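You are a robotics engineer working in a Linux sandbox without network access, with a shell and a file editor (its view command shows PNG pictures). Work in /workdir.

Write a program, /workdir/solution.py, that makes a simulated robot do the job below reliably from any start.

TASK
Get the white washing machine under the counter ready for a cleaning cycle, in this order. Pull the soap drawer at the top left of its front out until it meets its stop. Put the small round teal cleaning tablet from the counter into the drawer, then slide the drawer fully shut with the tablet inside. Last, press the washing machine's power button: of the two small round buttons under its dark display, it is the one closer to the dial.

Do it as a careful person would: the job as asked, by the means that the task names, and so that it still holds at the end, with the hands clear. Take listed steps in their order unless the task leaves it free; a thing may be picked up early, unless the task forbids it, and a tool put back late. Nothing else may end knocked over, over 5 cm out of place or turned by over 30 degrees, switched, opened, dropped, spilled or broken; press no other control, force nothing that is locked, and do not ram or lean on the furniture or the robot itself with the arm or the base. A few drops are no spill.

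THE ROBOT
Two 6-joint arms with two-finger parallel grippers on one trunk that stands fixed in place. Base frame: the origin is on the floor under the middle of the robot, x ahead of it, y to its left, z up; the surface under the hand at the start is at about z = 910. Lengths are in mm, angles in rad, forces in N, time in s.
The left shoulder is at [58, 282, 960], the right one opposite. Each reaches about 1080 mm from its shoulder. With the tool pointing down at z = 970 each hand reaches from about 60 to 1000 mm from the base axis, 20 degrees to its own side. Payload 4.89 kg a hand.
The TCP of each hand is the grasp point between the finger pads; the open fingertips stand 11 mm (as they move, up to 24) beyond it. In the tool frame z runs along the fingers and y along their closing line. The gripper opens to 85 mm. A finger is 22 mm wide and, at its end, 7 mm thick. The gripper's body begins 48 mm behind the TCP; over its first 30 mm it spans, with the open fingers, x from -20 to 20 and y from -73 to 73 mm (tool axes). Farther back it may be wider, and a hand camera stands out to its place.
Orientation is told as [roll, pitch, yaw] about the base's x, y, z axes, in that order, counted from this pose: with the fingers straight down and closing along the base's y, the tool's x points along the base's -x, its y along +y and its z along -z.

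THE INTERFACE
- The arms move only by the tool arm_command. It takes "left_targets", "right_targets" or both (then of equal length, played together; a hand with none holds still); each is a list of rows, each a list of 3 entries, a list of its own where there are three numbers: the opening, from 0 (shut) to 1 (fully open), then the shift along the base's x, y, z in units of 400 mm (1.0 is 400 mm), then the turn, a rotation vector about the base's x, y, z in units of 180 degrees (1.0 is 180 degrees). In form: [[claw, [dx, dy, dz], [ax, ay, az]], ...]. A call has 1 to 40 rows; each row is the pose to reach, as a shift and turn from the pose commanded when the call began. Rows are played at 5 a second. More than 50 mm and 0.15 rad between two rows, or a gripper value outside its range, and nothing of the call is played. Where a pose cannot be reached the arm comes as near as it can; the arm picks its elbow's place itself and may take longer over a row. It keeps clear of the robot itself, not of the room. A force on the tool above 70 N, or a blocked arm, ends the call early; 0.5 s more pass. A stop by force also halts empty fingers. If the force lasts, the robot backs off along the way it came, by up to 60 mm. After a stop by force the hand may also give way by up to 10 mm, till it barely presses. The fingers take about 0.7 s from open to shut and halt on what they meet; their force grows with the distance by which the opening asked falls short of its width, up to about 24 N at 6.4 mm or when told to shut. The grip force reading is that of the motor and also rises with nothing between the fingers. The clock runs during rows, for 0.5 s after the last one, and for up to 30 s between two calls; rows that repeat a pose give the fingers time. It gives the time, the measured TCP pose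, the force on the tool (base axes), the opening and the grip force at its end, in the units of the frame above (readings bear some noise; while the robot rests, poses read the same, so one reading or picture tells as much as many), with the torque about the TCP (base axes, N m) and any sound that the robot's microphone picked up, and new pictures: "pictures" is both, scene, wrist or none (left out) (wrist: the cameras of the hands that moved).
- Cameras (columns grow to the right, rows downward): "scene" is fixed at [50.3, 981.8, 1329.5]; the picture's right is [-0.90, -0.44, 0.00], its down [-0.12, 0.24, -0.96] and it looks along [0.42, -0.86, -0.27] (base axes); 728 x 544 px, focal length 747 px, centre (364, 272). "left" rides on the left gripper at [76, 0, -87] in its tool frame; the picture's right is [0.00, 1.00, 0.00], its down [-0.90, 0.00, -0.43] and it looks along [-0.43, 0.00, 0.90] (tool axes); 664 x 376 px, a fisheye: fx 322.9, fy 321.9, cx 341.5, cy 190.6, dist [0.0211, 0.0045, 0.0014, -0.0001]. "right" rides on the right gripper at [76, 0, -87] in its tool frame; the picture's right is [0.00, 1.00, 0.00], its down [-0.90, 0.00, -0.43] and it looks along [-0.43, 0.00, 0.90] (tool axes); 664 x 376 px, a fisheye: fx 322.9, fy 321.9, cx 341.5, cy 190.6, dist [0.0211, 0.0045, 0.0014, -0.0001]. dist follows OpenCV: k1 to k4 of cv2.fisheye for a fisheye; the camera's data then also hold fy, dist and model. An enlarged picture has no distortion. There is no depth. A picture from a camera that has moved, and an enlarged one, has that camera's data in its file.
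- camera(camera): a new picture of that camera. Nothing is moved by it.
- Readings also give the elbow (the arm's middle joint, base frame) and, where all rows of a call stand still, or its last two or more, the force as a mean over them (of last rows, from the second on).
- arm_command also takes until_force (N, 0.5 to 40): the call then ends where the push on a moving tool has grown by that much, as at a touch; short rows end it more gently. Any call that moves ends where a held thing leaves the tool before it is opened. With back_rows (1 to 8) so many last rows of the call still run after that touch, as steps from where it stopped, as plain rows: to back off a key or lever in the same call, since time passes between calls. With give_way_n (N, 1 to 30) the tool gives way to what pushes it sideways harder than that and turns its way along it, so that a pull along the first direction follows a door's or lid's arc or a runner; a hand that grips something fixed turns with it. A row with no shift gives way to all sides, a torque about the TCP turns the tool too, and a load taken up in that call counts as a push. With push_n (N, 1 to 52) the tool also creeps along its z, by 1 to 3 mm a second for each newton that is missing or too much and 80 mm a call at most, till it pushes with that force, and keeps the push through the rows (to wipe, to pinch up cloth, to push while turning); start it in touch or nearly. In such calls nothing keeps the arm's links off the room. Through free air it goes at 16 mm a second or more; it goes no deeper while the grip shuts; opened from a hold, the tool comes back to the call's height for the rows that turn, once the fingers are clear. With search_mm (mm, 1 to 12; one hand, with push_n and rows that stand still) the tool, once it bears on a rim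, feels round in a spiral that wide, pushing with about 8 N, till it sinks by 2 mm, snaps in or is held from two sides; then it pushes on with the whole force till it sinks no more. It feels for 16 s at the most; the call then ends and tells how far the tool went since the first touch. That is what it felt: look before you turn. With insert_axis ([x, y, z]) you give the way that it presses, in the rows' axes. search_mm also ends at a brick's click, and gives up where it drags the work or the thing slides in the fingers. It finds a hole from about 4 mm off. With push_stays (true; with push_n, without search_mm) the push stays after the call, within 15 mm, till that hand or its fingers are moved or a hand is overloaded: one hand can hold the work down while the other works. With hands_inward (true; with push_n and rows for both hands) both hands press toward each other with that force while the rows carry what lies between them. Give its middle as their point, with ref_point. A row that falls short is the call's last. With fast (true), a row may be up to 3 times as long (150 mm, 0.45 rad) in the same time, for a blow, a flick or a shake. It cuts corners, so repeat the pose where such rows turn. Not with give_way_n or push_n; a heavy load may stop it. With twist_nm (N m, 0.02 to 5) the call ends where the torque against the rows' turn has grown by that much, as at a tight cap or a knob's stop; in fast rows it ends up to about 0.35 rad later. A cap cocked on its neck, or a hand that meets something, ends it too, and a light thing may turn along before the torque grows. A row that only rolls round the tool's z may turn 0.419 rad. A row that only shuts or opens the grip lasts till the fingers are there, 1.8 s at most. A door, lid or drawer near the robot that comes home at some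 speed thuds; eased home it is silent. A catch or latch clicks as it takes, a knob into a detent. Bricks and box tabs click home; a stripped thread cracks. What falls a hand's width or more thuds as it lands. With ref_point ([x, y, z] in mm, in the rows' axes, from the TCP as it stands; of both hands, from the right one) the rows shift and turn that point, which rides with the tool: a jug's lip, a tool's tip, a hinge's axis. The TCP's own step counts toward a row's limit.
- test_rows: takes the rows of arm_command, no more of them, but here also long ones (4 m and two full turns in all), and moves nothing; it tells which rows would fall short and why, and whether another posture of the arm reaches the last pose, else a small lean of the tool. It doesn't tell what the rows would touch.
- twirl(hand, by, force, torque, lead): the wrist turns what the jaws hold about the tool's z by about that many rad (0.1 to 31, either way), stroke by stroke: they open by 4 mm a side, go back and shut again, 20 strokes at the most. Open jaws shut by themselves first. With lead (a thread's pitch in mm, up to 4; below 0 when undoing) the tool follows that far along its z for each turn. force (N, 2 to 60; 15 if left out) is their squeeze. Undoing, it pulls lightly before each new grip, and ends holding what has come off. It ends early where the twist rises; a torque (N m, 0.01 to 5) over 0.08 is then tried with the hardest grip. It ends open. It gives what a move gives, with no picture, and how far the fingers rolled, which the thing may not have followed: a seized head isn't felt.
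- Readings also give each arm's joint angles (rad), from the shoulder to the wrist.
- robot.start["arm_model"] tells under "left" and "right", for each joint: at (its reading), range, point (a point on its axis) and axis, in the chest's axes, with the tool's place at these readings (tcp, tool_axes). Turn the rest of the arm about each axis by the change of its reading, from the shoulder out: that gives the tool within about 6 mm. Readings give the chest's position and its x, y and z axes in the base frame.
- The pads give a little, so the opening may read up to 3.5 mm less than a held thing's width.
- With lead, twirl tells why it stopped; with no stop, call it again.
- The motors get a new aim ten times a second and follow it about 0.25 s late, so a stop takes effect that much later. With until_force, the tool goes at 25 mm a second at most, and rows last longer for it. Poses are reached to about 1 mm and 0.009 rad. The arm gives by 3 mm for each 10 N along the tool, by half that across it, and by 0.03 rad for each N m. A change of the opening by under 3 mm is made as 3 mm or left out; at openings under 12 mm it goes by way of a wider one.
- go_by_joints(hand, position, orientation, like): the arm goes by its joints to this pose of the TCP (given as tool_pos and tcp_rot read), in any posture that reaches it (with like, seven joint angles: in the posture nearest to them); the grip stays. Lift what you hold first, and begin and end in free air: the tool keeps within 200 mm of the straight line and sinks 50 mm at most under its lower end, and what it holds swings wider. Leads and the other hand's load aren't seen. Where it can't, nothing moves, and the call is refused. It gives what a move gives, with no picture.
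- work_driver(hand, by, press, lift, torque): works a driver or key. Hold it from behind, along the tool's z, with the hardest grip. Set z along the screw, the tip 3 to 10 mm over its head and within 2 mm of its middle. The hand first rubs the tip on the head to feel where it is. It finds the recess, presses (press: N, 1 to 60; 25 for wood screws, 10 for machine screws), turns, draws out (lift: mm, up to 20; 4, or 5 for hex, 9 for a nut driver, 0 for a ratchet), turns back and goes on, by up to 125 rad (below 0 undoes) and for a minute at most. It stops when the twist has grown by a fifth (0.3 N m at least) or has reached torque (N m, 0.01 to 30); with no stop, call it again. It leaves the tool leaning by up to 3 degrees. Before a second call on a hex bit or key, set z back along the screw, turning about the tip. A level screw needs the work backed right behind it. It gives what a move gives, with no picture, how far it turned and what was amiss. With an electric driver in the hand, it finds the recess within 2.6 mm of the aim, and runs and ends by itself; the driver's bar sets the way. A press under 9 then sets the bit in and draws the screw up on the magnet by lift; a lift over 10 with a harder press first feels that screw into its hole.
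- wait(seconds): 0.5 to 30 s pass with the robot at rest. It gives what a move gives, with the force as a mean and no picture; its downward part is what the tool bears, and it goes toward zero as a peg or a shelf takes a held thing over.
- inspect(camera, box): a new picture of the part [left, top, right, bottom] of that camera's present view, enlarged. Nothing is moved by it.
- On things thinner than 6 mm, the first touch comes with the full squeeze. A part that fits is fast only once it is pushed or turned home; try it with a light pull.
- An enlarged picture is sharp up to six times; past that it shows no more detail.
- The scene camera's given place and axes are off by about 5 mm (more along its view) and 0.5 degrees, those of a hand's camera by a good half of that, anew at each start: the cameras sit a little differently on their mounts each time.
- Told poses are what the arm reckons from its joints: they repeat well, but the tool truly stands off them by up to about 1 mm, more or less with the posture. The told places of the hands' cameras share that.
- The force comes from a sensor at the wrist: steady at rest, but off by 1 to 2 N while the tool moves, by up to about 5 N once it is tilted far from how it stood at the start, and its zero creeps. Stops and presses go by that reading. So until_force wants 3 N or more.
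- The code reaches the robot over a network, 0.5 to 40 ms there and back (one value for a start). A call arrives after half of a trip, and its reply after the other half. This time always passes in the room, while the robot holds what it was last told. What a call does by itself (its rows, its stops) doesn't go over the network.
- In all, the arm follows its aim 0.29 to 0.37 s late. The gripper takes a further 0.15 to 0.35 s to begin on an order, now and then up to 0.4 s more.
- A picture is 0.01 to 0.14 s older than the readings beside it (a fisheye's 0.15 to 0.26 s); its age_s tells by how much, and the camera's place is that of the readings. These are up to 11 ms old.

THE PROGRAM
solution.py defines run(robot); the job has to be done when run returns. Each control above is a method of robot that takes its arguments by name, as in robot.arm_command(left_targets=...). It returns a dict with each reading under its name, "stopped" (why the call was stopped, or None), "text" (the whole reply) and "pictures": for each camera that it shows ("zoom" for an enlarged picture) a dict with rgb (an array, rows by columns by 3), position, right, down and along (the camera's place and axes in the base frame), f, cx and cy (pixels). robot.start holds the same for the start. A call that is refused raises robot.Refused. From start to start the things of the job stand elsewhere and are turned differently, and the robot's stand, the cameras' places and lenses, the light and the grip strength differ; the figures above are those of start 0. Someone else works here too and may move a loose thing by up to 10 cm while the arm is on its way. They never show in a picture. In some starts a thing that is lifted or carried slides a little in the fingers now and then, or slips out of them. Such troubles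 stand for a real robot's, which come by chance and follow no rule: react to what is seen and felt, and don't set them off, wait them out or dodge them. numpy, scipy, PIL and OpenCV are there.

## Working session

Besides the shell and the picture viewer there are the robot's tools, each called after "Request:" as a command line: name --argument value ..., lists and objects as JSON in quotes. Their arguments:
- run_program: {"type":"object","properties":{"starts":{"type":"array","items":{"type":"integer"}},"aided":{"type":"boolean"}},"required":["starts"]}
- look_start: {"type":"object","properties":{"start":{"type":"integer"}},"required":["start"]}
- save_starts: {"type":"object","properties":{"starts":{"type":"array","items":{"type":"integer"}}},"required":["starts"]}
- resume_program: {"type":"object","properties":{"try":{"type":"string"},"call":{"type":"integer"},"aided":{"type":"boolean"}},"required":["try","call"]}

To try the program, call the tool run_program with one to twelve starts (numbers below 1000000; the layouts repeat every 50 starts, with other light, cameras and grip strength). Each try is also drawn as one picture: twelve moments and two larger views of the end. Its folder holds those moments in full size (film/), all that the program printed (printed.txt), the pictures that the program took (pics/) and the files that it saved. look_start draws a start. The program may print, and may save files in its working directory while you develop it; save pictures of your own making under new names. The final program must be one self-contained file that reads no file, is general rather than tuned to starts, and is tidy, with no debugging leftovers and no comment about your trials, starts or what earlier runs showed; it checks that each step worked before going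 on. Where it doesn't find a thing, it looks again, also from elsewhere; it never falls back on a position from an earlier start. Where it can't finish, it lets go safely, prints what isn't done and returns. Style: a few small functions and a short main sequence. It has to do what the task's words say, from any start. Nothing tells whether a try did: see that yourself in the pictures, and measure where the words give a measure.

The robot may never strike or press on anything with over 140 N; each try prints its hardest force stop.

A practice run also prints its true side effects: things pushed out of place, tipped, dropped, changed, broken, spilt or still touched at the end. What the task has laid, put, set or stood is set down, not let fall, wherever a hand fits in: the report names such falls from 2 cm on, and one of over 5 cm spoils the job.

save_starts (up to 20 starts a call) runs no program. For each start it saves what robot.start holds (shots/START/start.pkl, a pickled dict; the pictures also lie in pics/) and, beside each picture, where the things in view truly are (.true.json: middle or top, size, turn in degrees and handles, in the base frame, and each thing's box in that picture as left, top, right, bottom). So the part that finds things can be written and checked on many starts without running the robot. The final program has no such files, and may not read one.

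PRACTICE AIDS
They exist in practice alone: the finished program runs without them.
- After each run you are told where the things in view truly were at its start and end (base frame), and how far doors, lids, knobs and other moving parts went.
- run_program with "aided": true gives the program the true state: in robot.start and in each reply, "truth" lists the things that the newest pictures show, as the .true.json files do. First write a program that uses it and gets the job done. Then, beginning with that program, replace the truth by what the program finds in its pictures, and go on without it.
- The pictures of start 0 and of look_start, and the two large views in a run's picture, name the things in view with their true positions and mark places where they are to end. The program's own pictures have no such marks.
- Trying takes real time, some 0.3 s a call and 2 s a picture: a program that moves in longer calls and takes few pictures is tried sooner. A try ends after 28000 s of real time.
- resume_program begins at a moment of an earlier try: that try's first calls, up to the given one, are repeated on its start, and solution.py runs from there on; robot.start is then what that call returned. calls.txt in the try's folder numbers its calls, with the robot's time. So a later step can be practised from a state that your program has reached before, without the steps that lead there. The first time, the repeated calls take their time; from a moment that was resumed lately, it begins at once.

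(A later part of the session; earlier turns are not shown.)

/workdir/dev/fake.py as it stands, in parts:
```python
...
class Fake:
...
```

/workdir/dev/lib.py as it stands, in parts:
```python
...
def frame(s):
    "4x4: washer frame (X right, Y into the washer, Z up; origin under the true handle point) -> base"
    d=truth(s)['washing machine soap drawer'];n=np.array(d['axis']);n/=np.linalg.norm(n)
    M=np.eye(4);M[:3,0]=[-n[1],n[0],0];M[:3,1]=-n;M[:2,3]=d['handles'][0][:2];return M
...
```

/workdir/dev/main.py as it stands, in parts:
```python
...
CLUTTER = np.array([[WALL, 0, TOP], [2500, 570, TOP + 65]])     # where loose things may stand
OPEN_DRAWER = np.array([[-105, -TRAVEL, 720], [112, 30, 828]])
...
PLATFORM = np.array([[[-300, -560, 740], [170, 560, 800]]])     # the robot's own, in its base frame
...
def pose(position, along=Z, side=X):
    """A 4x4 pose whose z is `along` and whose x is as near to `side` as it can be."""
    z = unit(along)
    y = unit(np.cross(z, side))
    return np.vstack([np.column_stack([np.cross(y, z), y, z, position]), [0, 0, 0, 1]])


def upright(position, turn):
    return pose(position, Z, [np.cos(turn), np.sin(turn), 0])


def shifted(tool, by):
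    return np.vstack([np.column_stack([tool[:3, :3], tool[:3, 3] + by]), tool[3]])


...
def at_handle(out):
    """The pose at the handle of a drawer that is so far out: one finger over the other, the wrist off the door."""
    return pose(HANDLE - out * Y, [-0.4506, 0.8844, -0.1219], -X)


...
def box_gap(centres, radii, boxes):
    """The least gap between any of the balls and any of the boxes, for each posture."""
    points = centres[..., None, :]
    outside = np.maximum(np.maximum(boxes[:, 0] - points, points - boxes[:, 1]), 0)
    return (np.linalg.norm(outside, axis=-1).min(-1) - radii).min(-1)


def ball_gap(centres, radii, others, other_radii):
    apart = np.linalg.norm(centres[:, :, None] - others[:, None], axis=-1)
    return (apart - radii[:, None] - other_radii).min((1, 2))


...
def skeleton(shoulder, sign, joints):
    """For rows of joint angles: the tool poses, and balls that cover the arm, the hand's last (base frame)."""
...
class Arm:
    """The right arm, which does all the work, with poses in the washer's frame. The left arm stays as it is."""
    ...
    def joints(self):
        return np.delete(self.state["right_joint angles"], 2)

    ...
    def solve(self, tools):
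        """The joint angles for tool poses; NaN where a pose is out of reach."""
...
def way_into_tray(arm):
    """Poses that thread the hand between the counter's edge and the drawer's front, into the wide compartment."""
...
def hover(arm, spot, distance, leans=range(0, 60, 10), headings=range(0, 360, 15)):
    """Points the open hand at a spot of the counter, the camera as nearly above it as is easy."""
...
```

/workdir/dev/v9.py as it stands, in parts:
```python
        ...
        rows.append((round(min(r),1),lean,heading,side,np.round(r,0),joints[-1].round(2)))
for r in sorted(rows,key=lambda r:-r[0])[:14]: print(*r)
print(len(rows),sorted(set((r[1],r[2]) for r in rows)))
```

Request:
run_program --starts '[211,222,243,214,230,223,231,290]'

```text
start 211: the program ran to its end; ended at 41 s after 19 calls; force stops 0; side effects: none; picture: runs/016_start211/film.png
truly, at the start (base frame, mm): washing machine soap drawer middle [978.0, -121.0, 770.0], slid to 0.0 (shut 0.0, open 200.0); cleaning tablet middle [1068.0, -295.0, 913.0], turned 70.0 degrees; washing machine power button middle [681.0, -300.0, 760.0], slid to -0.0 (shut 0.0, open 2.0); baby bib middle [410.0, 239.0, 1356.0], its own corners [[350.0, 278.0, 1318.0], [447.0, 185.0, 1310.0], [481.0, 195.0, 1343.0], [370.0, 304.0, 1333.0]], 26% lying open; duster middle [616.0, 33.0, 1317.0], its own corners [[532.0, 93.0, 1228.0], [663.0, -39.0, 1233.0], [700.0, -15.0, 1221.0], [560.0, 103.0, 1228.0]], 18% lying open; flannel middle [693.0, -440.0, 913.0], its own corners [[668.0, -251.0, 913.0], [509.0, -457.0, 913.0], [715.0, -621.0, 913.0], [874.0, -415.0, 913.0]], 100% lying open; hand towel middle [648.0, 342.0, 1368.0], its own corners [[522.0, 449.0, 1238.0], [741.0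, 235.0, 1215.0], [773.0, 233.0, 1243.0], [550.0, 454.0, 1219.0]], 11% lying open
truly, at the end (base frame, mm): washing machine soap drawer middle [836.0, 20.0, 770.0], slid to 200.0 (shut 0.0, open 200.0); cleaning tablet middle [1068.0, -295.0, 913.0], turned 70.0 degrees; washing machine power button middle [681.0, -300.0, 760.0], slid to -0.0 (shut 0.0, open 2.0); baby bib middle [410.0, 239.0, 1356.0], its own corners [[350.0, 278.0, 1318.0], [447.0, 185.0, 1310.0], [481.0, 195.0, 1343.0], [370.0, 304.0, 1333.0]], 26% lying open; dosing cup middle [1028.0, -245.0, 940.0], turned -135.0 degrees; duster middle [616.0, 33.0, 1317.0], its own corners [[532.0, 93.0, 1228.0], [663.0, -39.0, 1233.0], [700.0, -15.0, 1221.0], [560.0, 103.0, 1228.0]], 18% lying open; fabric softener cap middle [1237.0, -318.0, 1110.0], turned -135.0 degrees; fabric softener bottle middle [1237.0, -318.0, 1013.0], turned -135.0 degrees; radio middle [1020.0, -624.0, 1006.0], turned -135.0 degrees; laundry pod middle [1051.0, -120.0, 924.0], turned -135.0 degrees; radio volume knob middle [947.0, -624.0, 966.0], turned to 0.0 degrees (shut 0.0, open 270.0); laundry pod middle [1013.0, -81.0, 924.0], turned -135.0 degrees; radio tuning knob middle [913.0, -657.0, 966.0], turned to 0.0 degrees (shut 0.0, open 270.0); capsule tub middle [1056.0, -75.0, 935.0], turned -135.0 degrees; flannel middle [693.0, -440.0, 913.0], its own corners [[668.0, -251.0, 913.0], [509.0, -457.0, 913.0], [715.0, -621.0, 913.0], [874.0, -415.0, 913.0]], 100% lying open; laundry pod middle [1101.0, -70.0, 924.0], turned -135.0 degrees
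truly, parts that move: washing machine soap drawer slides from 0 (shut) to 200 (open) mm: 0 at the start, 0 to 200 on the way, 200 at the end; washing machine power button slides from 0 (shut) to 2 (open) mm: -0 at the start, -0 to -0 on the way, -0 at the end; washing machine program dial turns from 0 (shut) to 315 (open) degrees: 0 at the start, 0 to 0 on the way, 0 at the end; washing machine start button slides from 0 (shut) to 2 (open) mm: -0 at the start, -0 to -0 on the way, -0 at the end; washing machine door turns from 0 (shut) to 130 (open) degrees: 0 at the start, 0 to 0 on the way, 0 at the end; radio volume knob turns from 0 (shut) to 270 (open) degrees: 0 at the start, 0 to 0 on the way, 0 at the end; radio tuning knob turns from 0 (shut) to 270 (open) degrees: 0 at the start, 0 to 0 on the way, 0 at the end
Stopped, as the fingers have no room at the tablet. Not done: put the tablet into the drawer, shut the drawer, press the power button.

start 222: the program ran to its end; ended at 113 s after 52 calls; force stops 0; side effects: none; picture: runs/016_start222/film.png
truly, at the start (base frame, mm): washing machine soap drawer middle [978.0, -121.0, 770.0], slid to 0.0 (shut 0.0, open 200.0); cleaning tablet middle [975.0, 31.0, 913.0], turned -127.0 degrees; washing machine power button middle [681.0, -299.0, 760.0], slid to -0.0 (shut 0.0, open 2.0); baby bib middle [410.0, 239.0, 1356.0], its own corners [[350.0, 278.0, 1318.0], [447.0, 185.0, 1310.0], [481.0, 195.0, 1343.0], [369.0, 304.0, 1333.0]], 26% lying open; duster middle [616.0, 33.0, 1317.0], its own corners [[532.0, 93.0, 1228.0], [663.0, -39.0, 1233.0], [700.0, -15.0, 1221.0], [560.0, 103.0, 1228.0]], 18% lying open; wool sock middle [385.0, 432.0, 1393.0], its own corners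 [[330.0, 470.0, 1379.0], [430.0, 381.0, 1323.0], [421.0, 421.0, 1364.0], [371.0, 472.0, 1354.0]], 24% lying open; flannel middle [693.0, -440.0, 913.0], its own corners [[669.0, -251.0, 913.0], [509.0, -457.0, 913.0], [715.0, -620.0, 913.0], [874.0, -415.0, 913.0]], 100% lying open; hand towel middle [648.0, 342.0, 1368.0], its own corners [[522.0, 450.0, 1238.0], [741.0, 235.0, 1215.0], [773.0, 233.0, 1243.0], [550.0, 454.0, 1219.0]], 11% lying open
truly, at the end (base frame, mm): washing machine soap drawer middle [978.0, -121.0, 770.0], slid to 0.0 (shut 0.0, open 200.0); cleaning tablet middle [1025.0, -93.0, 744.0], turned -119.0 degrees; washing machine power button middle [681.0, -299.0, 760.0], slid to -0.0 (shut 0.0, open 2.0); baby bib middle [410.0, 239.0, 1356.0], its own corners [[350.0, 278.0, 1318.0], [447.0, 185.0, 1310.0], [481.0, 195.0, 1343.0], [369.0, 304.0, 1333.0]], 26% lying open; duster middle [616.0, 33.0, 1317.0], its own corners [[532.0, 93.0, 1228.0], [663.0, -39.0, 1233.0], [700.0, -15.0, 1221.0], [560.0, 103.0, 1228.0]], 18% lying open; washing machine program dial middle [785.0, -184.0, 776.0], turned to 0.0 degrees (shut 0.0, open 315.0); washing machine start button middle [607.0, -374.0, 760.0], slid to -0.0 (shut 0.0, open 2.0); flannel middle [693.0, -440.0, 913.0], its own corners [[669.0, -251.0, 913.0], [509.0, -457.0, 913.0], [715.0, -620.0, 913.0], [874.0, -415.0, 913.0]], 100% lying open; wool sock middle [385.0, 432.0, 1393.0], its own corners [[330.0, 470.0, 1379.0], [430.0, 381.0, 1323.0], [421.0, 421.0, 1364.0], [371.0, 472.0, 1354.0]], 24% lying open; hand towel middle [648.0, 342.0, 1368.0], its own corners [[522.0, 450.0, 1238.0], [741.0, 235.0, 1215.0], [773.0, 233.0, 1243.0], [550.0, 454.0, 1219.0]], 11% lying open
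truly, parts that move: washing machine soap drawer slides from 0 (shut) to 200 (open) mm: 0 at the start, 0 to 200 on the way, 0 at the end; washing machine power button slides from 0 (shut) to 2 (open) mm: -0 at the start, -0 to 1.7 on the way, -0 at the end; washing machine program dial turns from 0 (shut) to 315 (open) degrees: 0 at the start, 0 to 0 on the way, 0 at the end; washing machine start button slides from 0 (shut) to 2 (open) mm: -0 at the start, -0 to -0 on the way, -0 at the end; washing machine door turns from 0 (shut) to 130 (open) degrees: 0 at the start, 0 to 0 on the way, 0 at the end; tumble dryer water tank slides from 0 (shut) to 200 (open) mm: 0 at the start, 0 to 0 on the way, 0 at the end; radio volume knob turns from 0 (shut) to 270 (open) degrees: 0 at the start, 0 to 0 on the way, 0 at the end; radio tuning knob turns from 0 (shut) to 270 (open) degrees: 0 at the start, 0 to 0 on the way, 0 at the end
The tablet is in the shut drawer and the washing machine is switched on.

start 243: the program ran to its end; ended at 43 s after 19 calls; force stops 0; side effects: none; picture: runs/016_start243/film.png
truly, at the start (base frame, mm): washing machine soap drawer middle [907.0, -121.0, 770.0], slid to 0.0 (shut 0.0, open 200.0); washing machine power button middle [611.0, -299.0, 760.0], slid to -0.0 (shut 0.0, open 2.0); baby bib middle [339.0, 239.0, 1356.0], its own corners [[279.0, 278.0, 1318.0], [376.0, 185.0, 1310.0], [410.0, 195.0, 1343.0], [299.0, 304.0, 1333.0]], 25% lying open; duster middle [545.0, 33.0, 1317.0], its own corners [[462.0, 93.0, 1228.0], [592.0, -39.0, 1233.0], [629.0, -15.0, 1221.0], [489.0, 103.0, 1228.0]], 18% lying open; flannel middle [623.0, -440.0, 913.0], its own corners [[598.0, -251.0, 913.0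], [438.0, -457.0, 913.0], [644.0, -620.0, 913.0], [804.0, -415.0, 913.0]], 100% lying open; hand towel middle [577.0, 342.0, 1368.0], its own corners [[451.0, 450.0, 1238.0], [670.0, 235.0, 1215.0], [702.0, 233.0, 1243.0], [479.0, 454.0, 1219.0]], 11% lying open; wool sock middle [314.0, 432.0, 1393.0], its own corners [[259.0, 470.0, 1379.0], [360.0, 381.0, 1323.0], [350.0, 421.0, 1364.0], [300.0, 472.0, 1354.0]], 24% lying open; washing machine start button middle [537.0, -374.0, 760.0], slid to -0.0 (shut 0.0, open 2.0)
truly, at the end (base frame, mm): washing machine soap drawer middle [766.0, 20.0, 770.0], slid to 200.0 (shut 0.0, open 200.0); cleaning tablet middle [1047.0, -275.0, 913.0], turned 155.0 degrees; washing machine power button middle [611.0, -299.0, 760.0], slid to -0.0 (shut 0.0, open 2.0); baby bib middle [339.0, 239.0, 1356.0], its own corners [[279.0, 278.0, 1318.0], [376.0, 185.0, 1310.0], [410.0, 195.0, 1343.0], [299.0, 304.0, 1333.0]], 25% lying open; duster middle [545.0, 33.0, 1317.0], its own corners [[462.0, 93.0, 1228.0], [592.0, -39.0, 1233.0], [629.0, -15.0, 1221.0], [489.0, 103.0, 1228.0]], 18% lying open; fabric softener cap middle [1167.0, -318.0, 1110.0], turned -135.0 degrees; dosing cup middle [940.0, -360.0, 940.0], turned -135.0 degrees; laundry pod middle [963.0, -235.0, 924.0], turned -135.0 degrees; capsule tub middle [968.0, -190.0, 935.0], turned -135.0 degrees; laundry pod middle [924.0, -196.0, 924.0], turned -135.0 degrees; laundry pod middle [1013.0, -185.0, 924.0], turned -135.0 degrees; fabric softener bottle middle [1167.0, -318.0, 1013.0], turned -135.0 degrees; laundry pod middle [974.0, -146.0, 924.0], turned -135.0 degrees; hand towel middle [577.0, 342.0, 1368.0], its own corners [[451.0, 450.0, 1238.0], [670.0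, 235.0, 1215.0], [702.0, 233.0, 1243.0], [479.0, 454.0, 1219.0]], 11% lying open; radio middle [949.0, -623.0, 1006.0], turned -135.0 degrees; wool sock middle [314.0, 432.0, 1393.0], its own corners [[259.0, 470.0, 1379.0], [360.0, 381.0, 1323.0], [350.0, 421.0, 1364.0], [300.0, 472.0, 1354.0]], 24% lying open
truly, parts that move: washing machine soap drawer slides from 0 (shut) to 200 (open) mm: 0 at the start, 0 to 200 on the way, 200 at the end; washing machine power button slides from 0 (shut) to 2 (open) mm: -0 at the start, -0 to -0 on the way, -0 at the end; washing machine start button slides from 0 (shut) to 2 (open) mm: -0 at the start, -0 to -0 on the way, -0 at the end; washing machine program dial turns from 0 (shut) to 315 (open) degrees: 0 at the start, 0 to 0 on the way, 0 at the end; washing machine door turns from 0 (shut) to 130 (open) degrees: 0 at the start, 0 to 0 on the way, 0 at the end; radio volume knob turns from 0 (shut) to 270 (open) degrees: 0 at the start, 0 to 0 on the way, 0 at the end; radio tuning knob turns from 0 (shut) to 270 (open) degrees: 0 at the start, 0 to 0 on the way, 0 at the end
Stopped, as the fingers have no room at the tablet. Not done: put the tablet into the drawer, shut the drawer, press the power button.

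start 214: the program ran to its end; ended at 128 s after 53 calls; force stops 0; side effects: none; picture: runs/016_start214/film.png
truly, at the start (base frame, mm): washing machine soap drawer middle [978.0, -121.0, 770.0], slid to 0.0 (shut 0.0, open 200.0); cleaning tablet middle [1003.0, -191.0, 913.0], turned -132.0 degrees; washing machine power button middle [681.0, -299.0, 760.0], slid to -0.0 (shut 0.0, open 2.0); baby bib middle [410.0, 239.0, 1356.0], its own corners [[350.0, 278.0, 1318.0], [447.0, 185.0, 1310.0], [481.0, 195.0, 1343.0], [370.0, 304.0, 1333.0]], 26% lying open; duster middle [616.0, 33.0, 1317.0], its own corners [[532.0, 93.0, 1228.0], [663.0, -39.0, 1233.0], [700.0, -15.0, 1221.0], [560.0, 103.0, 1228.0]], 18% lying open; wool sock middle [385.0, 432.0, 1393.0], its own corners [[330.0, 470.0, 1379.0], [430.0, 381.0, 1323.0], [421.0, 421.0, 1364.0], [371.0, 472.0, 1354.0]], 24% lying open; hand towel middle [648.0, 342.0, 1368.0], its own corners [[522.0, 450.0, 1238.0], [741.0, 235.0, 1215.0], [773.0, 233.0, 1243.0], [550.0, 454.0, 1219.0]], 11% lying open; flannel middle [693.0, -440.0, 913.0], its own corners [[669.0, -251.0, 913.0], [509.0, -457.0, 913.0], [715.0, -620.0, 913.0], [874.0, -415.0, 913.0]], 100% lying open; washing machine start button middle [607.0, -374.0, 760.0], slid to -0.0 (shut 0.0, open 2.0)
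truly, at the end (base frame, mm): washing machine soap drawer middle [978.0, -121.0, 770.0], slid to -0.0 (shut 0.0, open 200.0); washing machine power button middle [681.0, -299.0, 760.0], slid to -0.0 (shut 0.0, open 2.0); baby bib middle [410.0, 239.0, 1356.0], its own corners [[350.0, 278.0, 1318.0], [447.0, 185.0, 1310.0], [481.0, 195.0, 1343.0], [370.0, 304.0, 1333.0]], 26% lying open; duster middle [616.0, 33.0, 1317.0], its own corners [[532.0, 93.0, 1228.0], [663.0, -39.0, 1233.0], [700.0, -15.0, 1221.0], [560.0, 103.0, 1228.0]], 18% lying open; washing machine program dial middle [785.0, -184.0, 776.0], turned to 0.0 degrees (shut 0.0, open 315.0); washing machine start button middle [607.0, -374.0, 760.0], slid to -0.0 (shut 0.0, open 2.0); wool sock middle [385.0, 432.0, 1393.0], its own corners [[330.0, 470.0, 1379.0], [430.0, 381.0, 1323.0], [421.0, 421.0, 1364.0], [371.0, 472.0, 1354.0]], 24% lying open; hand towel middle [648.0, 342.0, 1368.0], its own corners [[522.0, 450.0, 1238.0], [741.0, 235.0, 1215.0], [773.0, 233.0, 1243.0], [550.0, 454.0, 1219.0]], 11% lying open; flannel middle [693.0, -440.0, 913.0], its own corners [[669.0, -251.0, 913.0], [509.0, -457.0, 913.0], [715.0, -620.0, 913.0], [874.0, -415.0, 913.0]], 100% lying open
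truly, parts that move: washing machine soap drawer slides from 0 (shut) to 200 (open) mm: 0 at the start, 0 to 200 on the way, -0 at the end; washing machine power button slides from 0 (shut) to 2 (open) mm: -0 at the start, -0 to 1.8 on the way, -0 at the end; washing machine start button slides from 0 (shut) to 2 (open) mm: -0 at the start, -0 to -0 on the way, -0 at the end; washing machine program dial turns from 0 (shut) to 315 (open) degrees: 0 at the start, 0 to 0 on the way, 0 at the end; washing machine door turns from 0 (shut) to 130 (open) degrees: 0 at the start, 0 to 0 on the way, 0 at the end; radio volume knob turns from 0 (shut) to 270 (open) degrees: 0 at the start, 0 to 0 on the way, 0 at the end; radio tuning knob turns from 0 (shut) to 270 (open) degrees: 0 at the start, 0 to 0 on the way, 0 at the end; tumble dryer water tank slides from 0 (shut) to 200 (open) mm: 0 at the start, 0 to 0 on the way, 0 at the end
The tablet is in the shut drawer and the washing machine is switched on.

start 230: the program ran to its end; ended at 87 s after 34 calls; force stops 0; side effects: none; picture: runs/016_start230/film.png
truly, at the start (base frame, mm): washing machine soap drawer middle [1048.0, -121.0, 770.0], slid to 0.0 (shut 0.0, open 200.0); cleaning tablet middle [1017.0, -195.0, 913.0], turned 36.0 degrees; washing machine power button middle [752.0, -299.0, 760.0], slid to -0.0 (shut 0.0, open 2.0); flannel middle [764.0, -440.0, 913.0], its own corners [[739.0, -251.0, 913.0], [580.0, -456.0, 913.0], [785.0, -620.0, 913.0], [945.0, -415.0, 913.0]], 100% lying open; washing machine start button middle [678.0, -374.0, 760.0], slid to -0.0 (shut 0.0, open 2.0); duster middle [687.0, 33.0, 1317.0], its own corners [[603.0, 93.0, 1228.0],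 [734.0, -39.0, 1233.0], [771.0, -15.0, 1221.0], [630.0, 103.0, 1228.0]], 18% lying open; tumble dryer water tank middle [570.0, -558.0, 768.0], slid to 0.0 (shut 0.0, open 200.0); washing machine program dial middle [856.0, -184.0, 776.0], turned to 0.0 degrees (shut 0.0, open 315.0); wool sock middle [437.0, -683.0, 913.0], its own corners [[349.0, -690.0, 913.0], [423.0, -809.0, 913.0], [544.0, -603.0, 913.0], [495.0, -551.0, 913.0]], 100% lying open
truly, at the end (base frame, mm): washing machine soap drawer middle [907.0, 20.0, 770.0], slid to 200.0 (shut 0.0, open 200.0); cleaning tablet middle [1073.0, -146.0, 913.0], turned 39.0 degrees; washing machine power button middle [752.0, -299.0, 760.0], slid to -0.0 (shut 0.0, open 2.0); laundry pod middle [1088.0, -218.0, 924.0], turned -135.0 degrees; capsule tub middle [1132.0, -213.0, 935.0], turned -135.0 degrees; laundry pod middle [1127.0, -257.0, 924.0], turned -135.0 degrees; laundry pod middle [1138.0, -169.0, 924.0], turned -135.0 degrees; laundry pod middle [1177.0, -208.0, 924.0], turned -135.0 degrees; dosing cup middle [1104.0, -382.0, 940.0], turned -135.0 degrees; washing machine program dial middle [856.0, -184.0, 776.0], turned to 0.0 degrees (shut 0.0, open 315.0); fabric softener cap middle [1308.0, -318.0, 1110.0], turned -135.0 degrees; duster middle [687.0, 33.0, 1317.0], its own corners [[603.0, 93.0, 1228.0], [734.0, -39.0, 1233.0], [771.0, -15.0, 1221.0], [630.0, 103.0, 1228.0]], 18% lying open; flannel middle [764.0, -440.0, 913.0], its own corners [[739.0, -251.0, 913.0], [580.0, -456.0, 913.0], [785.0, -620.0, 913.0], [945.0, -415.0, 913.0]], 100% lying open; fabric softener bottle middle [1308.0, -318.0, 1013.0], turned -135.0 degrees; radio volume knob middle [1017.0, -624.0, 966.0],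 turned to 0.0 degrees (shut 0.0, open 270.0)
truly, parts that move: washing machine soap drawer slides from 0 (shut) to 200 (open) mm: 0 at the start, 0 to 200 on the way, 200 at the end; washing machine power button slides from 0 (shut) to 2 (open) mm: -0 at the start, -0 to -0 on the way, -0 at the end; washing machine start button slides from 0 (shut) to 2 (open) mm: -0 at the start, -0 to -0 on the way, -0 at the end; tumble dryer water tank slides from 0 (shut) to 200 (open) mm: 0 at the start, 0 to 0 on the way, 0 at the end; washing machine program dial turns from 0 (shut) to 315 (open) degrees: 0 at the start, 0 to 0 on the way, 0 at the end; washing machine door turns from 0 (shut) to 130 (open) degrees: 0 at the start, 0 to 0 on the way, 0 at the end; radio volume knob turns from 0 (shut) to 270 (open) degrees: 0 at the start, 0 to 0 on the way, 0 at the end; radio tuning knob turns from 0 (shut) to 270 (open) degrees: 0 at the start, 0 to 0 on the way, 0 at the end
Stopped, as the fingers have no room at the tablet. Not done: put the tablet into the drawer, shut the drawer, press the power button.

start 223: the program ran to its end; ended at 107 s after 51 calls; force stops 0; side effects: none; picture: runs/016_start223/film.png
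truly, at the start (base frame, mm): washing machine soap drawer middle [907.0, -121.0, 770.0], slid to 0.0 (shut 0.0, open 200.0); cleaning tablet middle [913.0, -415.0, 913.0], turned -124.0 degrees; washing machine power button middle [611.0, -300.0, 760.0], slid to -0.0 (shut 0.0, open 2.0); flannel middle [622.0, -440.0, 913.0], its own corners [[598.0, -251.0, 913.0], [438.0, -457.0, 913.0], [644.0, -621.0, 913.0], [803.0, -415.0, 913.0]], 100% lying open; washing machine start button middle [536.0, -374.0, 760.0], slid to -0.0 (shut 0.0, open 2.0); baby bib middle [340.0, 239.0, 1356.0], its own corners [[279.0, 278.0, 1318.0], [376.0, 185.0, 1310.0], [410.0, 195.0, 1343.0], [299.0, 303.0, 1333.0]], 25% lying open; radio tuning knob middle [843.0, -657.0, 966.0], turned to 0.0 degrees (shut 0.0, open 270.0); radio volume knob middle [876.0, -624.0, 966.0], turned to 0.0 degrees (shut 0.0, open 270.0); dosing cup middle [953.0, -373.0, 940.0], turned -135.0 degrees; towel warmer door middle [415.0, -798.0, 1109.0], turned to 0.0 degrees (shut 0.0, open 110.0)
truly, at the end (base frame, mm): washing machine soap drawer middle [907.0, -121.0, 770.0], slid to 0.0 (shut 0.0, open 200.0); cleaning tablet middle [965.0, -89.0, 744.0], turned -134.0 degrees; washing machine power button middle [611.0, -300.0, 760.0], slid to -0.0 (shut 0.0, open 2.0); washing machine program dial middle [715.0, -184.0, 776.0], turned to 0.0 degrees (shut 0.0, open 315.0); washing machine start button middle [536.0, -374.0, 760.0], slid to -0.0 (shut 0.0, open 2.0); flannel middle [622.0, -440.0, 913.0], its own corners [[598.0, -251.0, 913.0], [438.0, -457.0, 913.0], [644.0, -621.0, 913.0], [803.0, -415.0, 913.0]], 100% lying open; baby bib middle [340.0, 239.0, 1356.0], its own corners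 [[279.0, 278.0, 1318.0], [376.0, 185.0, 1310.0], [410.0, 195.0, 1343.0], [299.0, 303.0, 1333.0]], 25% lying open; duster middle [545.0, 33.0, 1317.0], its own corners [[462.0, 93.0, 1228.0], [592.0, -39.0, 1233.0], [629.0, -15.0, 1221.0], [489.0, 103.0, 1228.0]], 18% lying open
truly, parts that move: washing machine soap drawer slides from 0 (shut) to 200 (open) mm: 0 at the start, 0 to 200 on the way, 0 at the end; washing machine power button slides from 0 (shut) to 2 (open) mm: -0 at the start, -0 to 1.7 on the way, -0 at the end; washing machine start button slides from 0 (shut) to 2 (open) mm: -0 at the start, -0 to -0 on the way, -0 at the end; radio tuning knob turns from 0 (shut) to 270 (open) degrees: 0 at the start, 0 to 0 on the way, 0 at the end; radio volume knob turns from 0 (shut) to 270 (open) degrees: 0 at the start, 0 to 0 on the way, 0 at the end; towel warmer door turns from 0 (shut) to 110 (open) degrees: 0 at the start, 0 to 0 on the way, 0 at the end; washing machine program dial turns from 0 (shut) to 315 (open) degrees: 0 at the start, 0 to 0 on the way, 0 at the end; washing machine door turns from 0 (shut) to 130 (open) degrees: 0 at the start, 0 to 0 on the way, 0 at the end
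The tablet is in the shut drawer and the washing machine is switched on.

start 231: the program ran to its end; ended at 132 s after 62 calls; force stops 0; side effects: none; picture: runs/016_start231/film.png
truly, at the start (base frame, mm): washing machine soap drawer middle [907.0, -121.0, 770.0], slid to 0.0 (shut 0.0, open 200.0); cleaning tablet middle [924.0, -381.0, 913.0], turned 124.0 degrees; washing machine power button middle [611.0, -299.0, 760.0], slid to -0.0 (shut 0.0, open 2.0); flannel middle [623.0, -440.0, 913.0], its own corners [[598.0, -251.0, 913.0], [438.0, -457.0, 913.0], [644.0, -620.0, 913.0], [804.0, -415.0, 913.0]], 100% lying open; washing machine start button middle [537.0, -374.0, 760.0], slid to -0.0 (shut 0.0, open 2.0); baby bib middle [339.0, 239.0, 1356.0], its own corners [[279.0, 278.0, 1318.0], [376.0, 185.0, 1310.0], [410.0, 195.0, 1343.0], [299.0, 304.0, 1333.0]], 25% lying open; towel warmer door middle [415.0, -798.0, 1109.0], turned to 0.0 degrees (shut 0.0, open 110.0); wool sock middle [296.0, -683.0, 913.0], its own corners [[208.0, -690.0, 913.0], [281.0, -809.0, 913.0], [403.0, -603.0, 913.0], [354.0, -551.0, 913.0]], 100% lying open; tumble dryer water tank middle [429.0, -558.0, 768.0], slid to 0.0 (shut 0.0, open 200.0); duster middle [545.0, 33.0, 1317.0], its own corners [[462.0, 93.0, 1228.0], [592.0, -39.0, 1233.0], [629.0, -15.0, 1221.0], [489.0, 103.0, 1228.0]], 18% lying open
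truly, at the end (base frame, mm): washing machine soap drawer middle [907.0, -121.0, 770.0], slid to 0.0 (shut 0.0, open 200.0); cleaning tablet middle [962.0, -87.0, 744.0], turned 123.0 degrees; washing machine power button middle [611.0, -299.0, 760.0], slid to -0.0 (shut 0.0, open 2.0); washing machine program dial middle [715.0, -184.0, 776.0], turned to 0.0 degrees (shut 0.0, open 315.0); washing machine start button middle [537.0, -374.0, 760.0], slid to -0.0 (shut 0.0, open 2.0); flannel middle [623.0, -440.0, 913.0], its own corners [[598.0, -251.0, 913.0], [438.0, -457.0, 913.0], [644.0, -620.0, 913.0], [804.0, -415.0, 913.0]], 100% lying open; baby bib middle [339.0, 239.0, 1356.0], its own corners [[279.0, 278.0, 1318.0], [376.0, 185.0, 1310.0], [410.0, 195.0, 1343.0], [299.0, 304.0, 1333.0]], 25% lying open; duster middle [545.0, 33.0, 1317.0], its own corners [[462.0, 93.0, 1228.0], [592.0, -39.0, 1233.0], [629.0, -15.0, 1221.0], [489.0, 103.0, 1228.0]], 18% lying open
truly, parts that move: washing machine soap drawer slides from 0 (shut) to 200 (open) mm: 0 at the start, 0 to 200 on the way, 0 at the end; washing machine power button slides from 0 (shut) to 2 (open) mm: -0 at the start, -0 to 1.1 on the way, -0 at the end; washing machine start button slides from 0 (shut) to 2 (open) mm: -0 at the start, -0 to -0 on the way, -0 at the end; towel warmer door turns from 0 (shut) to 110 (open) degrees: 0 at the start, 0 to 0 on the way, 0 at the end; tumble dryer water tank slides from 0 (shut) to 200 (open) mm: 0 at the start, 0 to 0 on the way, 0 at the end; washing machine program dial turns from 0 (shut) to 315 (open) degrees: 0 at the start, 0 to 0 on the way, 0 at the end; washing machine door turns from 0 (shut) to 130 (open) degrees: 0 at the start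, 0 to 0 on the way, 0 at the end; radio volume knob turns from 0 (shut) to 270 (open) degrees: 0 at the start, 0 to 0 on the way, 0 at the end
The tablet is in the shut drawer and the washing machine is switched on.

start 290: the program ran to its end; ended at 116 s after 52 calls; force stops 0; side effects: none; picture: runs/016_start290/film.png
truly, at the start (base frame, mm): washing machine soap drawer middle [756.0, -927.0, 770.0], slid to 0.0 (shut 0.0, open 200.0); cleaning tablet middle [503.0, -812.0, 913.0], turned -24.0 degrees; washing machine power button middle [420.0, -844.0, 760.0], slid to -0.0 (shut 0.0, open 2.0); duster middle [609.0, -562.0, 1317.0], its own corners [[592.0, -460.0, 1228.0], [591.0, -646.0, 1233.0], [634.0, -655.0, 1221.0], [619.0, -473.0, 1228.0]], 18% lying open; hand towel middle [850.0, -367.0, 1368.0], its own corners [[837.0, -201.0, 1238.0], [840.0, -508.0, 1215.0], [861.0, -532.0, 1243.0], [860.0, -218.0, 1219.0]], 11% lying open
truly, at the end (base frame, mm): washing machine soap drawer middle [756.0, -927.0, 770.0], slid to 0.0 (shut 0.0, open 200.0); cleaning tablet middle [818.0, -942.0, 744.0], turned -35.0 degrees; washing machine power button middle [420.0, -844.0, 760.0], slid to -0.0 (shut 0.0, open 2.0); washing machine program dial middle [575.0, -836.0, 776.0], turned to 0.0 degrees (shut 0.0, open 315.0); washing machine start button middle [315.0, -844.0, 760.0], slid to -0.0 (shut 0.0, open 2.0); flannel middle [329.0, -951.0, 913.0], its own corners [[445.0, -800.0, 913.0], [187.0, -833.0, 913.0], [216.0, -1094.0, 913.0], [475.0, -1062.0, 913.0]], 100% lying open; laundry pod middle [715.0, -904.0, 924.0], turned -180.0 degrees; capsule tub middle [750.0, -876.0, 935.0], turned -180.0 degrees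; dosing cup middle [610.0, -976.0, 940.0], turned 180.0 degrees; laundry pod middle [785.0, -849.0, 924.0], turned -180.0 degrees; wool sock middle [728.0, -116.0, 1393.0], its own corners [[716.0, -51.0, 1379.0], [724.0, -185.0, 1323.0], [745.0, -150.0, 1364.0], [746.0, -79.0, 1354.0]], 24% lying open; laundry pod middle [785.0, -904.0, 924.0], turned -180.0 degrees; duster middle [609.0, -562.0, 1317.0], its own corners [[592.0, -460.0, 1228.0], [591.0, -646.0, 1233.0], [634.0, -655.0, 1221.0], [619.0, -473.0, 1228.0]], 18% lying open
truly, parts that move: washing machine soap drawer slides from 0 (shut) to 200 (open) mm: 0 at the start, 0 to 200 on the way, 0 at the end; washing machine power button slides from 0 (shut) to 2 (open) mm: -0 at the start, -0 to 1.4 on the way, -0 at the end; washing machine program dial turns from 0 (shut) to 315 (open) degrees: 0 at the start, 0 to 0 on the way, 0 at the end; washing machine start button slides from 0 (shut) to 2 (open) mm: -0 at the start, -0 to -0 on the way, -0 at the end; washing machine door turns from 0 (shut) to 130 (open) degrees: 0 at the start, 0 to 0 on the way, 0 at the end; radio volume knob turns from 0 (shut) to 270 (open) degrees: 0 at the start, 0 to 0 on the way, 0 at the end; radio tuning knob turns from 0 (shut) to 270 (open) degrees: 0 at the start, 0 to 0 on the way, 0 at the end; tumble dryer water tank slides from 0 (shut) to 200 (open) mm: 0 at the start, 0 to 0 on the way, 0 at the end
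The tablet is in the shut drawer and the washing machine is switched on.
```

```bash
cd /workdir/dev; python3 sm.py 016; ls ../runs/016_start2{11,43,30}/pics | grep right.png | tr '\n' ' '
```

```text
211 open@42,4,758 open@42,-210,756 err(1.8,0.6,0.1°) t(60,292) t(58,292) | Stopped, as the fingers have n
214 open@42,1,758 open@42,-208,756 err(0.5,0.2,0.1°) t(34,169) t(33,171) g[lean 36 h 90 el 0.22] t(34,172) pick@33,165,934 t(34,171) lay_@-48,-80,772 t(-45,-81) shut@42,-3,758:click btn[339.5, 763.5] pres@3,2,5:click | The tablet is in the shut draw
222 open@42,-4,758 open@40,-209,756 err(-2.5,-0.1,0.4°) t(-96,-1) t(-97,-3) g[lean 30 h 170 el 0.28] t(-97,-2) pick@-91,-3,934 t(-97,-2) lay_@-48,-81,771 t(-46,-80) shut@42,-4,758:click btn[338.5, 762.5] pres@336,-4,760:click | The tablet is in the shut draw
223 open@42,-15,758 open@47,-209,757 err(-2.9,0.6,-1.4°) t(204,320) t(204,322) g[lean 16 h -170 el 0.94] t(204,322) pick@209,323,934 t(205,321) lay_@-49,-80,768 t(-54,-79) shut@42,-3,758:click btn[338.5, 763.5] pres@336,-4,761:click | The tablet is in the shut draw
230 open@42,-4,758 open@41,-209,757 hove@70,-245,801:the arm was blocked (arm near the robot's body) stops so far err(-3.0,1.1,0.0°) t(84,133) t(82,134) g[lean 30 h 110 el 0.41] t(82,134) pick@84,129,934:stops so far: 1 t- pick_tablet=False t(8,139) t(7,139) | Stopped, as the fingers have n
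231 open@42,-5,758 open@43,-209,756 err(-0.7,0.4,-0.1°) t(180,299) t(180,300) g[lean 8 h 120 el 0.85] t(174,305) pick@175,302,933 t- pick_tablet=False t(150,217) t(150,218) g[lean 0 h 0 el 0.79] t(150,218) pick@150,219,932 t(150,219) lay_@-49,-80,767 t(-54,-80) shut@42,-4,758:click btn[339.0, 766.5] pres@337,-4,764:click | The tablet is in the shut draw
243 open@42,-5,758 open@42,-209,756 err(-2.2,0.5,-0.3°) t(18,311) t(15,312) | Stopped, as the fingers have n
290 open@42,-7,758 open@42,-12,757 open@42,-210,756 err(-3.0,-0.2,-0.1°) t(261,-12) t(261,-12) g[lean 0 h 0 el 1.76] t(260,-10) pick@260,-10,932 t(259,-9) lay_@-48,-81,768 t(-55,-81) shut@42,-4,758:click btn[339.0, 760.5] pres@337,-8,758:click | The tablet is in the shut draw
000_right.png 002_right.png 004_right.png 020_right.png 022_right.png 000_right.png 002_right.png 004_right.png 023_right.png 025_right.png 029_right.png 034_right.png 038_right.png 043_right.png 000_right.png 002_right.png 004_right.png 020_right.png 022_right.png 
```

```bash
cd /workdir/dev; sed -i 's/\[:14\]: print/[:4]: print/; s/^print(len(rows).*/print(len(rows))/' v9.py; python3 v9.py 016_start243 020 022; cp m1.png m2.png;  python3 v9.py 016_start230 038 043; python3 -c "
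import cv2,numpy as np
a,b=cv2.imread('m1.png'),cv2.imread('m2.png')
cv2.imwrite('m1.png',cv2.resize(np.vstack([np.hstack([x[:376],x[376:,:664]]) for x in (a,b)]),None,fx=.8,fy=.8,interpolation=cv2.INTER_AREA))"; grep -n -B3 -A3 blocked ../runs/016_start230/log.txt | cut -c1-250; grep -n -A14 "pick_tablet False" ../runs/016_start230/log.txt | cut -c1-150
```

```text
[ 14.7254902  312.48739496 913.5       ] [array([ 151.,  255., 1266.]), array([  37.,  299., 1200.])]
the fingers have no room at the tablet
4.0 36 190 1 [ 4. 25. 16. 55.] [-0.12  1.26  0.28  1.87  1.02  2.15]
4.0 36 190 -1 [ 4. 25. 16. 55.] [-0.12  1.26  0.28  1.87  1.02 -0.99]
2.7 42 190 1 [ 3. 29.  8. 58.] [-0.15  1.2   0.47  2.05  0.93  2.16]
2.1 30 180 1 [ 2. 29. 23. 56.] [-0.09  1.25  0.27  1.88  1.18  2.34]
100
[  3.97790055 140.17403315 913.5       ] [array([ 162.,  187., 1252.]), array([  76.,  120., 1192.])]
the fingers have no room at the tablet
2.4 42 130 1 [  2. 131.   8.  58.] [ 0.18  1.34  0.25  2.3   1.75 -2.94]
2.0 42 150 -1 [  2. 135.   8.  58.] [ 0.11  1.26  0.42  2.4   1.47 -0.11]
1.8 42 160 1 [  2. 139.   8.  58.] [0.08 1.26 0.4  2.37 1.33 2.87]
1.8 42 160 -1 [  2. 139.   8.  58.] [ 0.08  1.26  0.4   2.37  1.33 -0.27]
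34
14-25 open_drawer 1 [  41.2 -208.9  756.7] F [-7.  7.  1.] o 25.2 
15-27 open_drawer 3 [  41.2 -209.1  756.7] F [-3.  3.  1.] o 44.8 
16-28 open_drawer 2 [  60.9 -255.5  757.4] F [-3.  3.  1.] o 44.8 
17:33 hover 31 [  70.4 -245.3  801.2] F [-2.  1.  2.] o 84.8 row 4 (right hand): the arm was blocked (arm near the robot's body) stops so far: 1
18-34 load_tablet 4 [  70.4 -245.8  799.2] F [-3.  1.  1.] o 84.8  stops so far: 1
19-43 hover 24 [ 224.7  213.7 1139.2] F [-2.  1. -0.] o 84.8  stops so far: 1
20-  pic camera frame [979.9 -42.7] -134.97
36:  pick_tablet False 3.8s
37-67 hover 5 [ 176.4  165.3 1139. ] F [-2.  1. -0.] o 84.8  stops so far: 1
38-  pic camera frame [979.9 -42.7] -134.97
39-  see_tablet [  7.8 138.8 913.5] 0.1s
40-76 hover 40 [ 134.9  139.8 1103.8] F [-1.  1.  1.] o 84.8  stops so far: 1
41-84 hover 39 [ 101.6  113.5 1078.3] F [-2.  0. -0.] o 84.8  stops so far: 1
42-  pic camera frame [979.9 -42.7] -134.97
43-  see_tablet [  7.1 139.  913.5] 0.0s
44-87 let_go 10 [ 121.2  108.  1112.8] F [-2.  1. -0.] o 84.8  stops so far: 1
```

View /workdir/dev/m1.png

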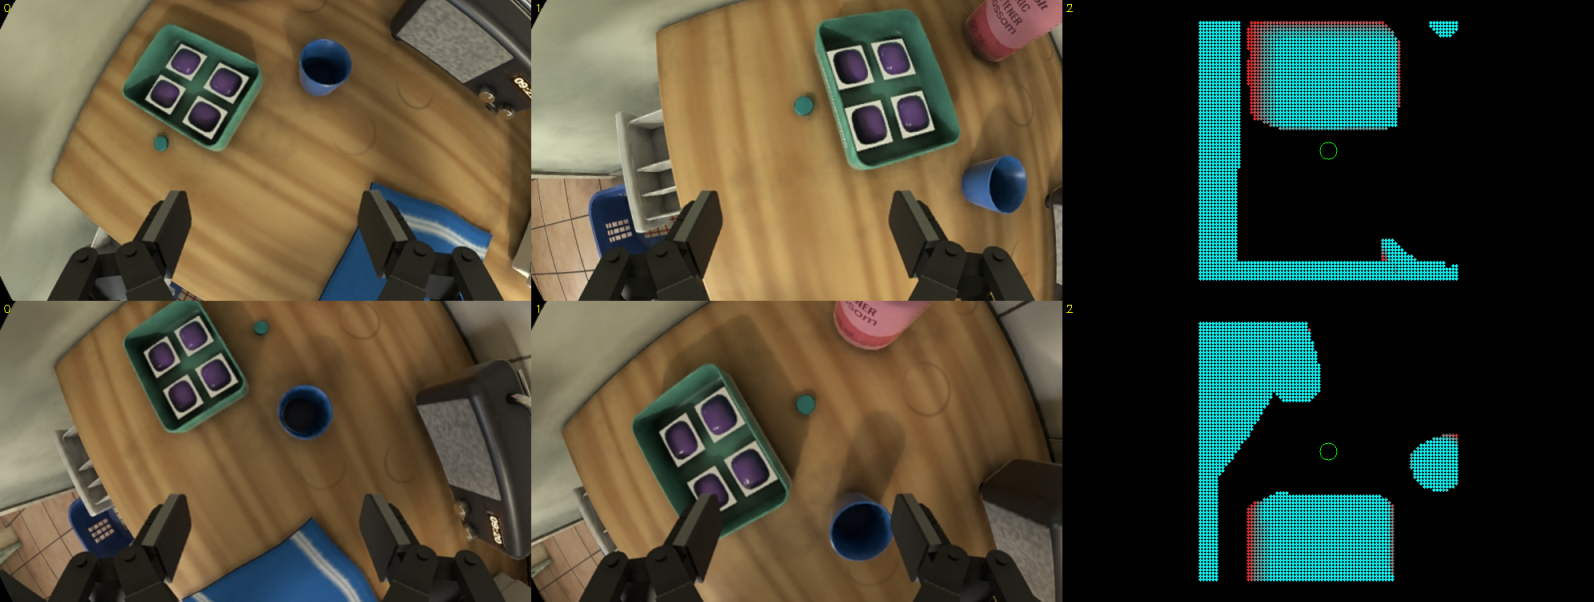

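```bash
cd /workdir/dev; sed -n 15,19p ../runs/016_start230/calls.txt | cut -c1-400; cat > w3.py <<'E'
from main import *;import main,lib,fake
def tele(arm,T):
    q=arm.solve(T)[0];B=arm.frame@T;st=arm.state
    st['right_joint angles']=np.insert(q,2,0);st['right_tool_pos']=B[:3,3]
    st['right_tcp_rot']=Rotation.from_matrix(B[:3,:3]@np.diag([-1,1,-1.])).as_euler('xyz')
if __name__=='__main__':
    arm=Arm(fake.Fake(30));arm.frame=upright([979.9,-42.7,0],np.radians(-134.97));arm.obstacles=[CLUTTER,OPEN_DRAWER]
    tele(arm,shifted(at_handle(0),[19,-251.5,-0.6]))
    def play(poses,**o):
        J=arm.solve(poses);_,c,r=skeleton(arm.shoulder,1,J)
        for p,j,a,b,d in list(zip(poses,J,box_gap(c[:, 3:], r[3:], PLATFORM), ball_gap(c, r, *arm.other),ball_gap(c[:, -7:], r[-7:], c[:, :18], r[:18])))[:9]: print(p[:3,3].round(),j.round(2),round(a),round(b),round(d))
        raise SystemExit
    arm.play=play;print(arm.joints.round(2))
    hover(arm,[130, 70], 330, (30, 40), range(90, 130, 10))
E
python3 w3.py
```

```text
15 33.0 s arm_command
16 34.5 s arm_command
17 43.1 s arm_command
18 43.1 s camera
19 44.9 s arm_command
[0.72 1.59 0.71 3.64 2.59 1.83]
```

```bash
cd /workdir/dev; echo "    hover(arm,[110, 280], 240)" >> w3.py; python3 w3.py; grep -n "blocked\|near the robot" -r ../runs/*/printed.txt | head -5 | cut -c1-200; cat arm.py | head -40
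```

```text
[0.72 1.59 0.71 3.64 2.59 1.83]
[  68. -247.  791.] [0.72 1.54 0.73 3.63 2.66 1.81] 111 194 40
[  78. -239.  825.] [0.72 1.5  0.75 3.62 2.72 1.79] 123 178 32
[  88. -232.  859.] [0.71 1.45 0.76 3.6  2.78 1.77] 134 164 24
[  76. -207.  877.] [0.68 1.42 0.76 3.56 2.74 1.8 ] 141 156 30
[  65. -181.  895.] [0.65 1.4  0.75 3.51 2.69 1.83] 148 149 36
[  56. -155.  913.] [0.61 1.37 0.74 3.46 2.64 1.86] 155 144 43
[  49. -129.  932.] [0.58 1.35 0.73 3.41 2.6  1.88] 162 141 49
[  43. -102.  950.] [0.55 1.32 0.73 3.37 2.55 1.91] 169 140 56
[ 39. -76. 968.] [0.51 1.29 0.72 3.32 2.5  1.94] 176 141 63
import numpy as np,sys
sys.path.insert(0,'/workdir/dev')
from lib import *
from scipy.spatial.transform import Rotation as Rot
UP=np.array([0,0,1.])
def unit(v): v=np.asarray(v,float);return v/np.linalg.norm(v)
def axes(z,x):
    z=unit(z);x=np.asarray(x,float);x=unit(x-z*(x@z));return np.stack([x,np.cross(z,x),z],1)
def ik(hand,p,R,flip=1):
    "base frame. returns q(6), key points"
    s=1 if hand=='right' else -1
    b=np.array([60,-420*s,960.]);W=p-242.2*R[:,2];v=W-b;rr=np.hypot(*v[:2])
    if rr<140: return None
    phi=np.arctan2(v[1],v[0])-s*np.arcsin(134/rr)
    e=np.array([np.cos(phi),np.sin(phi),0]);l=np.cross(UP,e)
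    w=np.cross(R[:,2],l);sn=np.linalg.norm(w);w=w/sn*flip
    C=W-100*w;r,h=(C-b)@e,(C-b)[2];D=np.hypot(r,h)
    c=(D*D-425**2-392**2)/(2*425*392)
    if abs(c)>1: return None
    q3=np.arccos(c);q2=np.arctan2(r,h)-np.arctan2(392*np.sin(q3),425+392*c)
    th=np.arctan2(w@e,w[2]);q4=(q2+q3+np.pi/2-th+1.3)%(2*np.pi)-1.3
    q5=flip*np.arctan2(sn,s*R[:,2]@l)
    q6=s*np.arctan2(np.cross(-w,R[:,0])@R[:,2],-w@R[:,0])
    E=b+425*(np.sin(q2)*e+np.cos(q2)*UP)
    return np.array([s*phi,q2,q3,q4,q5,q6]),dict(b=b,E=E,C=C,W=W,l=l*s,w=w,D=D,p=p,R=R)
def seg(a,b,r,n): return np.c_[np.linspace(a,b,n),np.full(n,r)]
def spheres(k,opening=30):
    b,E,C,W,l,p,R=k['b'],k['E'],k['C'],k['W'],k['l'],k['p'],k['R']
    t=lambda x,y,z:p+R@[x,y,z]
    o=opening/2
    return dict(upper=seg(b+138*l,E+138*l,55,8),elbow=seg(E+160*l,E,60,4),fore=seg(E+7*l,C-127*l,44,10),
      w1=seg(C-140*l,C,44,4),w2=seg(C-15*k['w'],W,44,4),w3=seg(W-15*R[:,2],t(0,0,-110),42,5),
      body=np.r_[seg(t(0,-48,-70),t(0,48,-70),24,4),seg(t(0,-48,-60),t(0,-o-14,-22),17,3),seg(t(0,48,-60),t(0,o+14,-22),17,3)],
      cam=seg(t(84,0,-103),t(50,0,-110),27,2))
BOX=dict(wall=([-400,-900,0],[-160,600,2500]),counter=([-160,-35,870],[2500,570,910]),front=([-160,10,0],[2500,570,870]),
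  door=([-30,-35,240],[410,30,672]),dryer=([630,-35,240],[1100,30,672]),back=([-160,570,0],[2500,700,2500]),warmer=([610,225,910],[1060,570,1265]),
  radio=([200,435,910],[460,535,1102]),bottle=([-100,390,910],[0,500,1150]),shelf=([-160,340,1440],[2500,570,1700]),
  rail=([140,-805,1388],[163,-100,1418]),rack=([-160,-805,1440],[50,-100,1560]),bar1=([40,-805,1390],[163,-775,1460]),bar2=([40,-135,1390],[163,-105,1460]),duster=([120,-365,1218],[175,-160,1400]),bib=([128,-640,1305],[172,-460,1400]),towel=([-112,-625,1212],[-65,-295,1500]),sock=([12,-775,1320],[48,-630,1470]))
LO=np.array([v[0] for v in BOX.values()],float);HI=np.array([v[1] for v in BOX.values()],float);NM=list(BOX)
def clear(k,M,opening=30,extra=None,skip=()):
```

```bash
cd /workdir/dev; grep -l test_rows *.py; grep -h -i -m6 "short\|row" ../runs/00[45]*/printed.txt | cut -c1-420 | head -8; cat > w4.py <<'E'
from main import *;import lib,fake
for s in (0,4,17,20,21,24,30,40):
    arm=Arm(fake.Fake(s));arm.frame=lib.frame(s);arm.obstacles=[CLUTTER]
    P={'h0':at_handle(0),'h200':at_handle(200),'h245':shifted(at_handle(245),20*X),'panel':pose([300,-215,900],[-0.2,1,-1],-Z),'press':pose([340,-5,760],[-0.17,0.93,-0.34],-Z),'tray':way_into_tray(arm)[-1]}
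    o=[]
    for k,p in P.items():
        J=arm.solve(p);_,c,r=skeleton(arm.shoulder,1,J)
        o.append(f"{k} {J[0,3]:.1f},{J[0,4]:.2f},{J[0,5]:.1f}:{ball_gap(c[:, -7:], r[-7:], c[:, :18], r[:18])[0]:.0f}")
    print(s,*o,sep=' | ')
E
python3 w4.py
```

```text
{'stopped': None, 'text': 'right hand would fall short: row 2 (row 2: joint 3 at its end (1 is at the shoulder); short by 218.0 mm and 0.0 rad; no clear posture reaches the last pose from here)', 'right hand would fall short': 'row 2 (row 2: joint 3 at its end (1 is at the shoulder); short by 218.0 mm and 0.0 rad; no clear posture reaches the last pose from here)', 'truth': [{'name': 'washing machine soap drawer', 'c
0 | h0 4.0,2.36,1.8:73 | h200 3.9,2.66,1.9:41 | h245 3.9,2.72,1.9:36 | panel 2.8,2.33,1.2:60 | press 4.2,2.45,0.4:47 | tray 2.3,1.47,2.7:172
4 | h0 3.8,2.32,1.7:78 | h200 3.8,2.59,1.8:48 | h245 3.8,2.65,1.9:42 | panel 2.8,2.30,1.1:61 | press 4.1,2.40,0.4:53 | tray 2.1,1.47,2.7:174
17 | h0 3.8,2.25,1.7:85 | h200 3.8,2.52,1.8:55 | h245 3.8,2.58,1.8:49 | panel 2.9,2.27,1.0:64 | press 4.1,2.33,0.3:61 | tray 2.0,1.46,2.7:176
20 | h0 3.6,2.34,1.8:75 | h200 3.6,2.59,1.8:48 | h245 3.6,2.65,1.9:42 | panel 2.7,2.31,1.1:61 | press 3.9,2.44,0.4:48 | tray 2.0,1.43,2.7:177
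21 | h0 3.6,2.40,1.8:68 | h200 3.5,2.66,1.9:41 | h245 3.5,2.72,1.9:36 | panel 2.6,2.33,1.2:60 | press 3.9,2.52,0.5:40 | tray 1.9,1.47,2.8:171
24 | h0 3.8,2.38,1.8:70 | h200 3.7,2.66,1.9:41 | h245 3.7,2.72,1.9:36 | panel 2.7,2.33,1.2:60 | press 4.0,2.49,0.5:43 | tray 2.1,1.48,2.8:171
30 | h0 3.5,2.28,1.7:82 | h200 3.6,2.53,1.8:54 | h245 3.7,2.59,1.8:48 | panel 2.8,2.28,1.0:63 | press 3.9,2.37,0.4:56 | tray 2.0,1.38,2.7:183
40 | h0 4.2,2.11,1.7:102 | h200 4.3,2.44,1.8:64 | h245 4.3,2.52,1.8:55 | panel 3.2,2.19,0.8:72 | press 4.6,2.05,0.2:80 | tray 2.5,1.41,2.5:184
```

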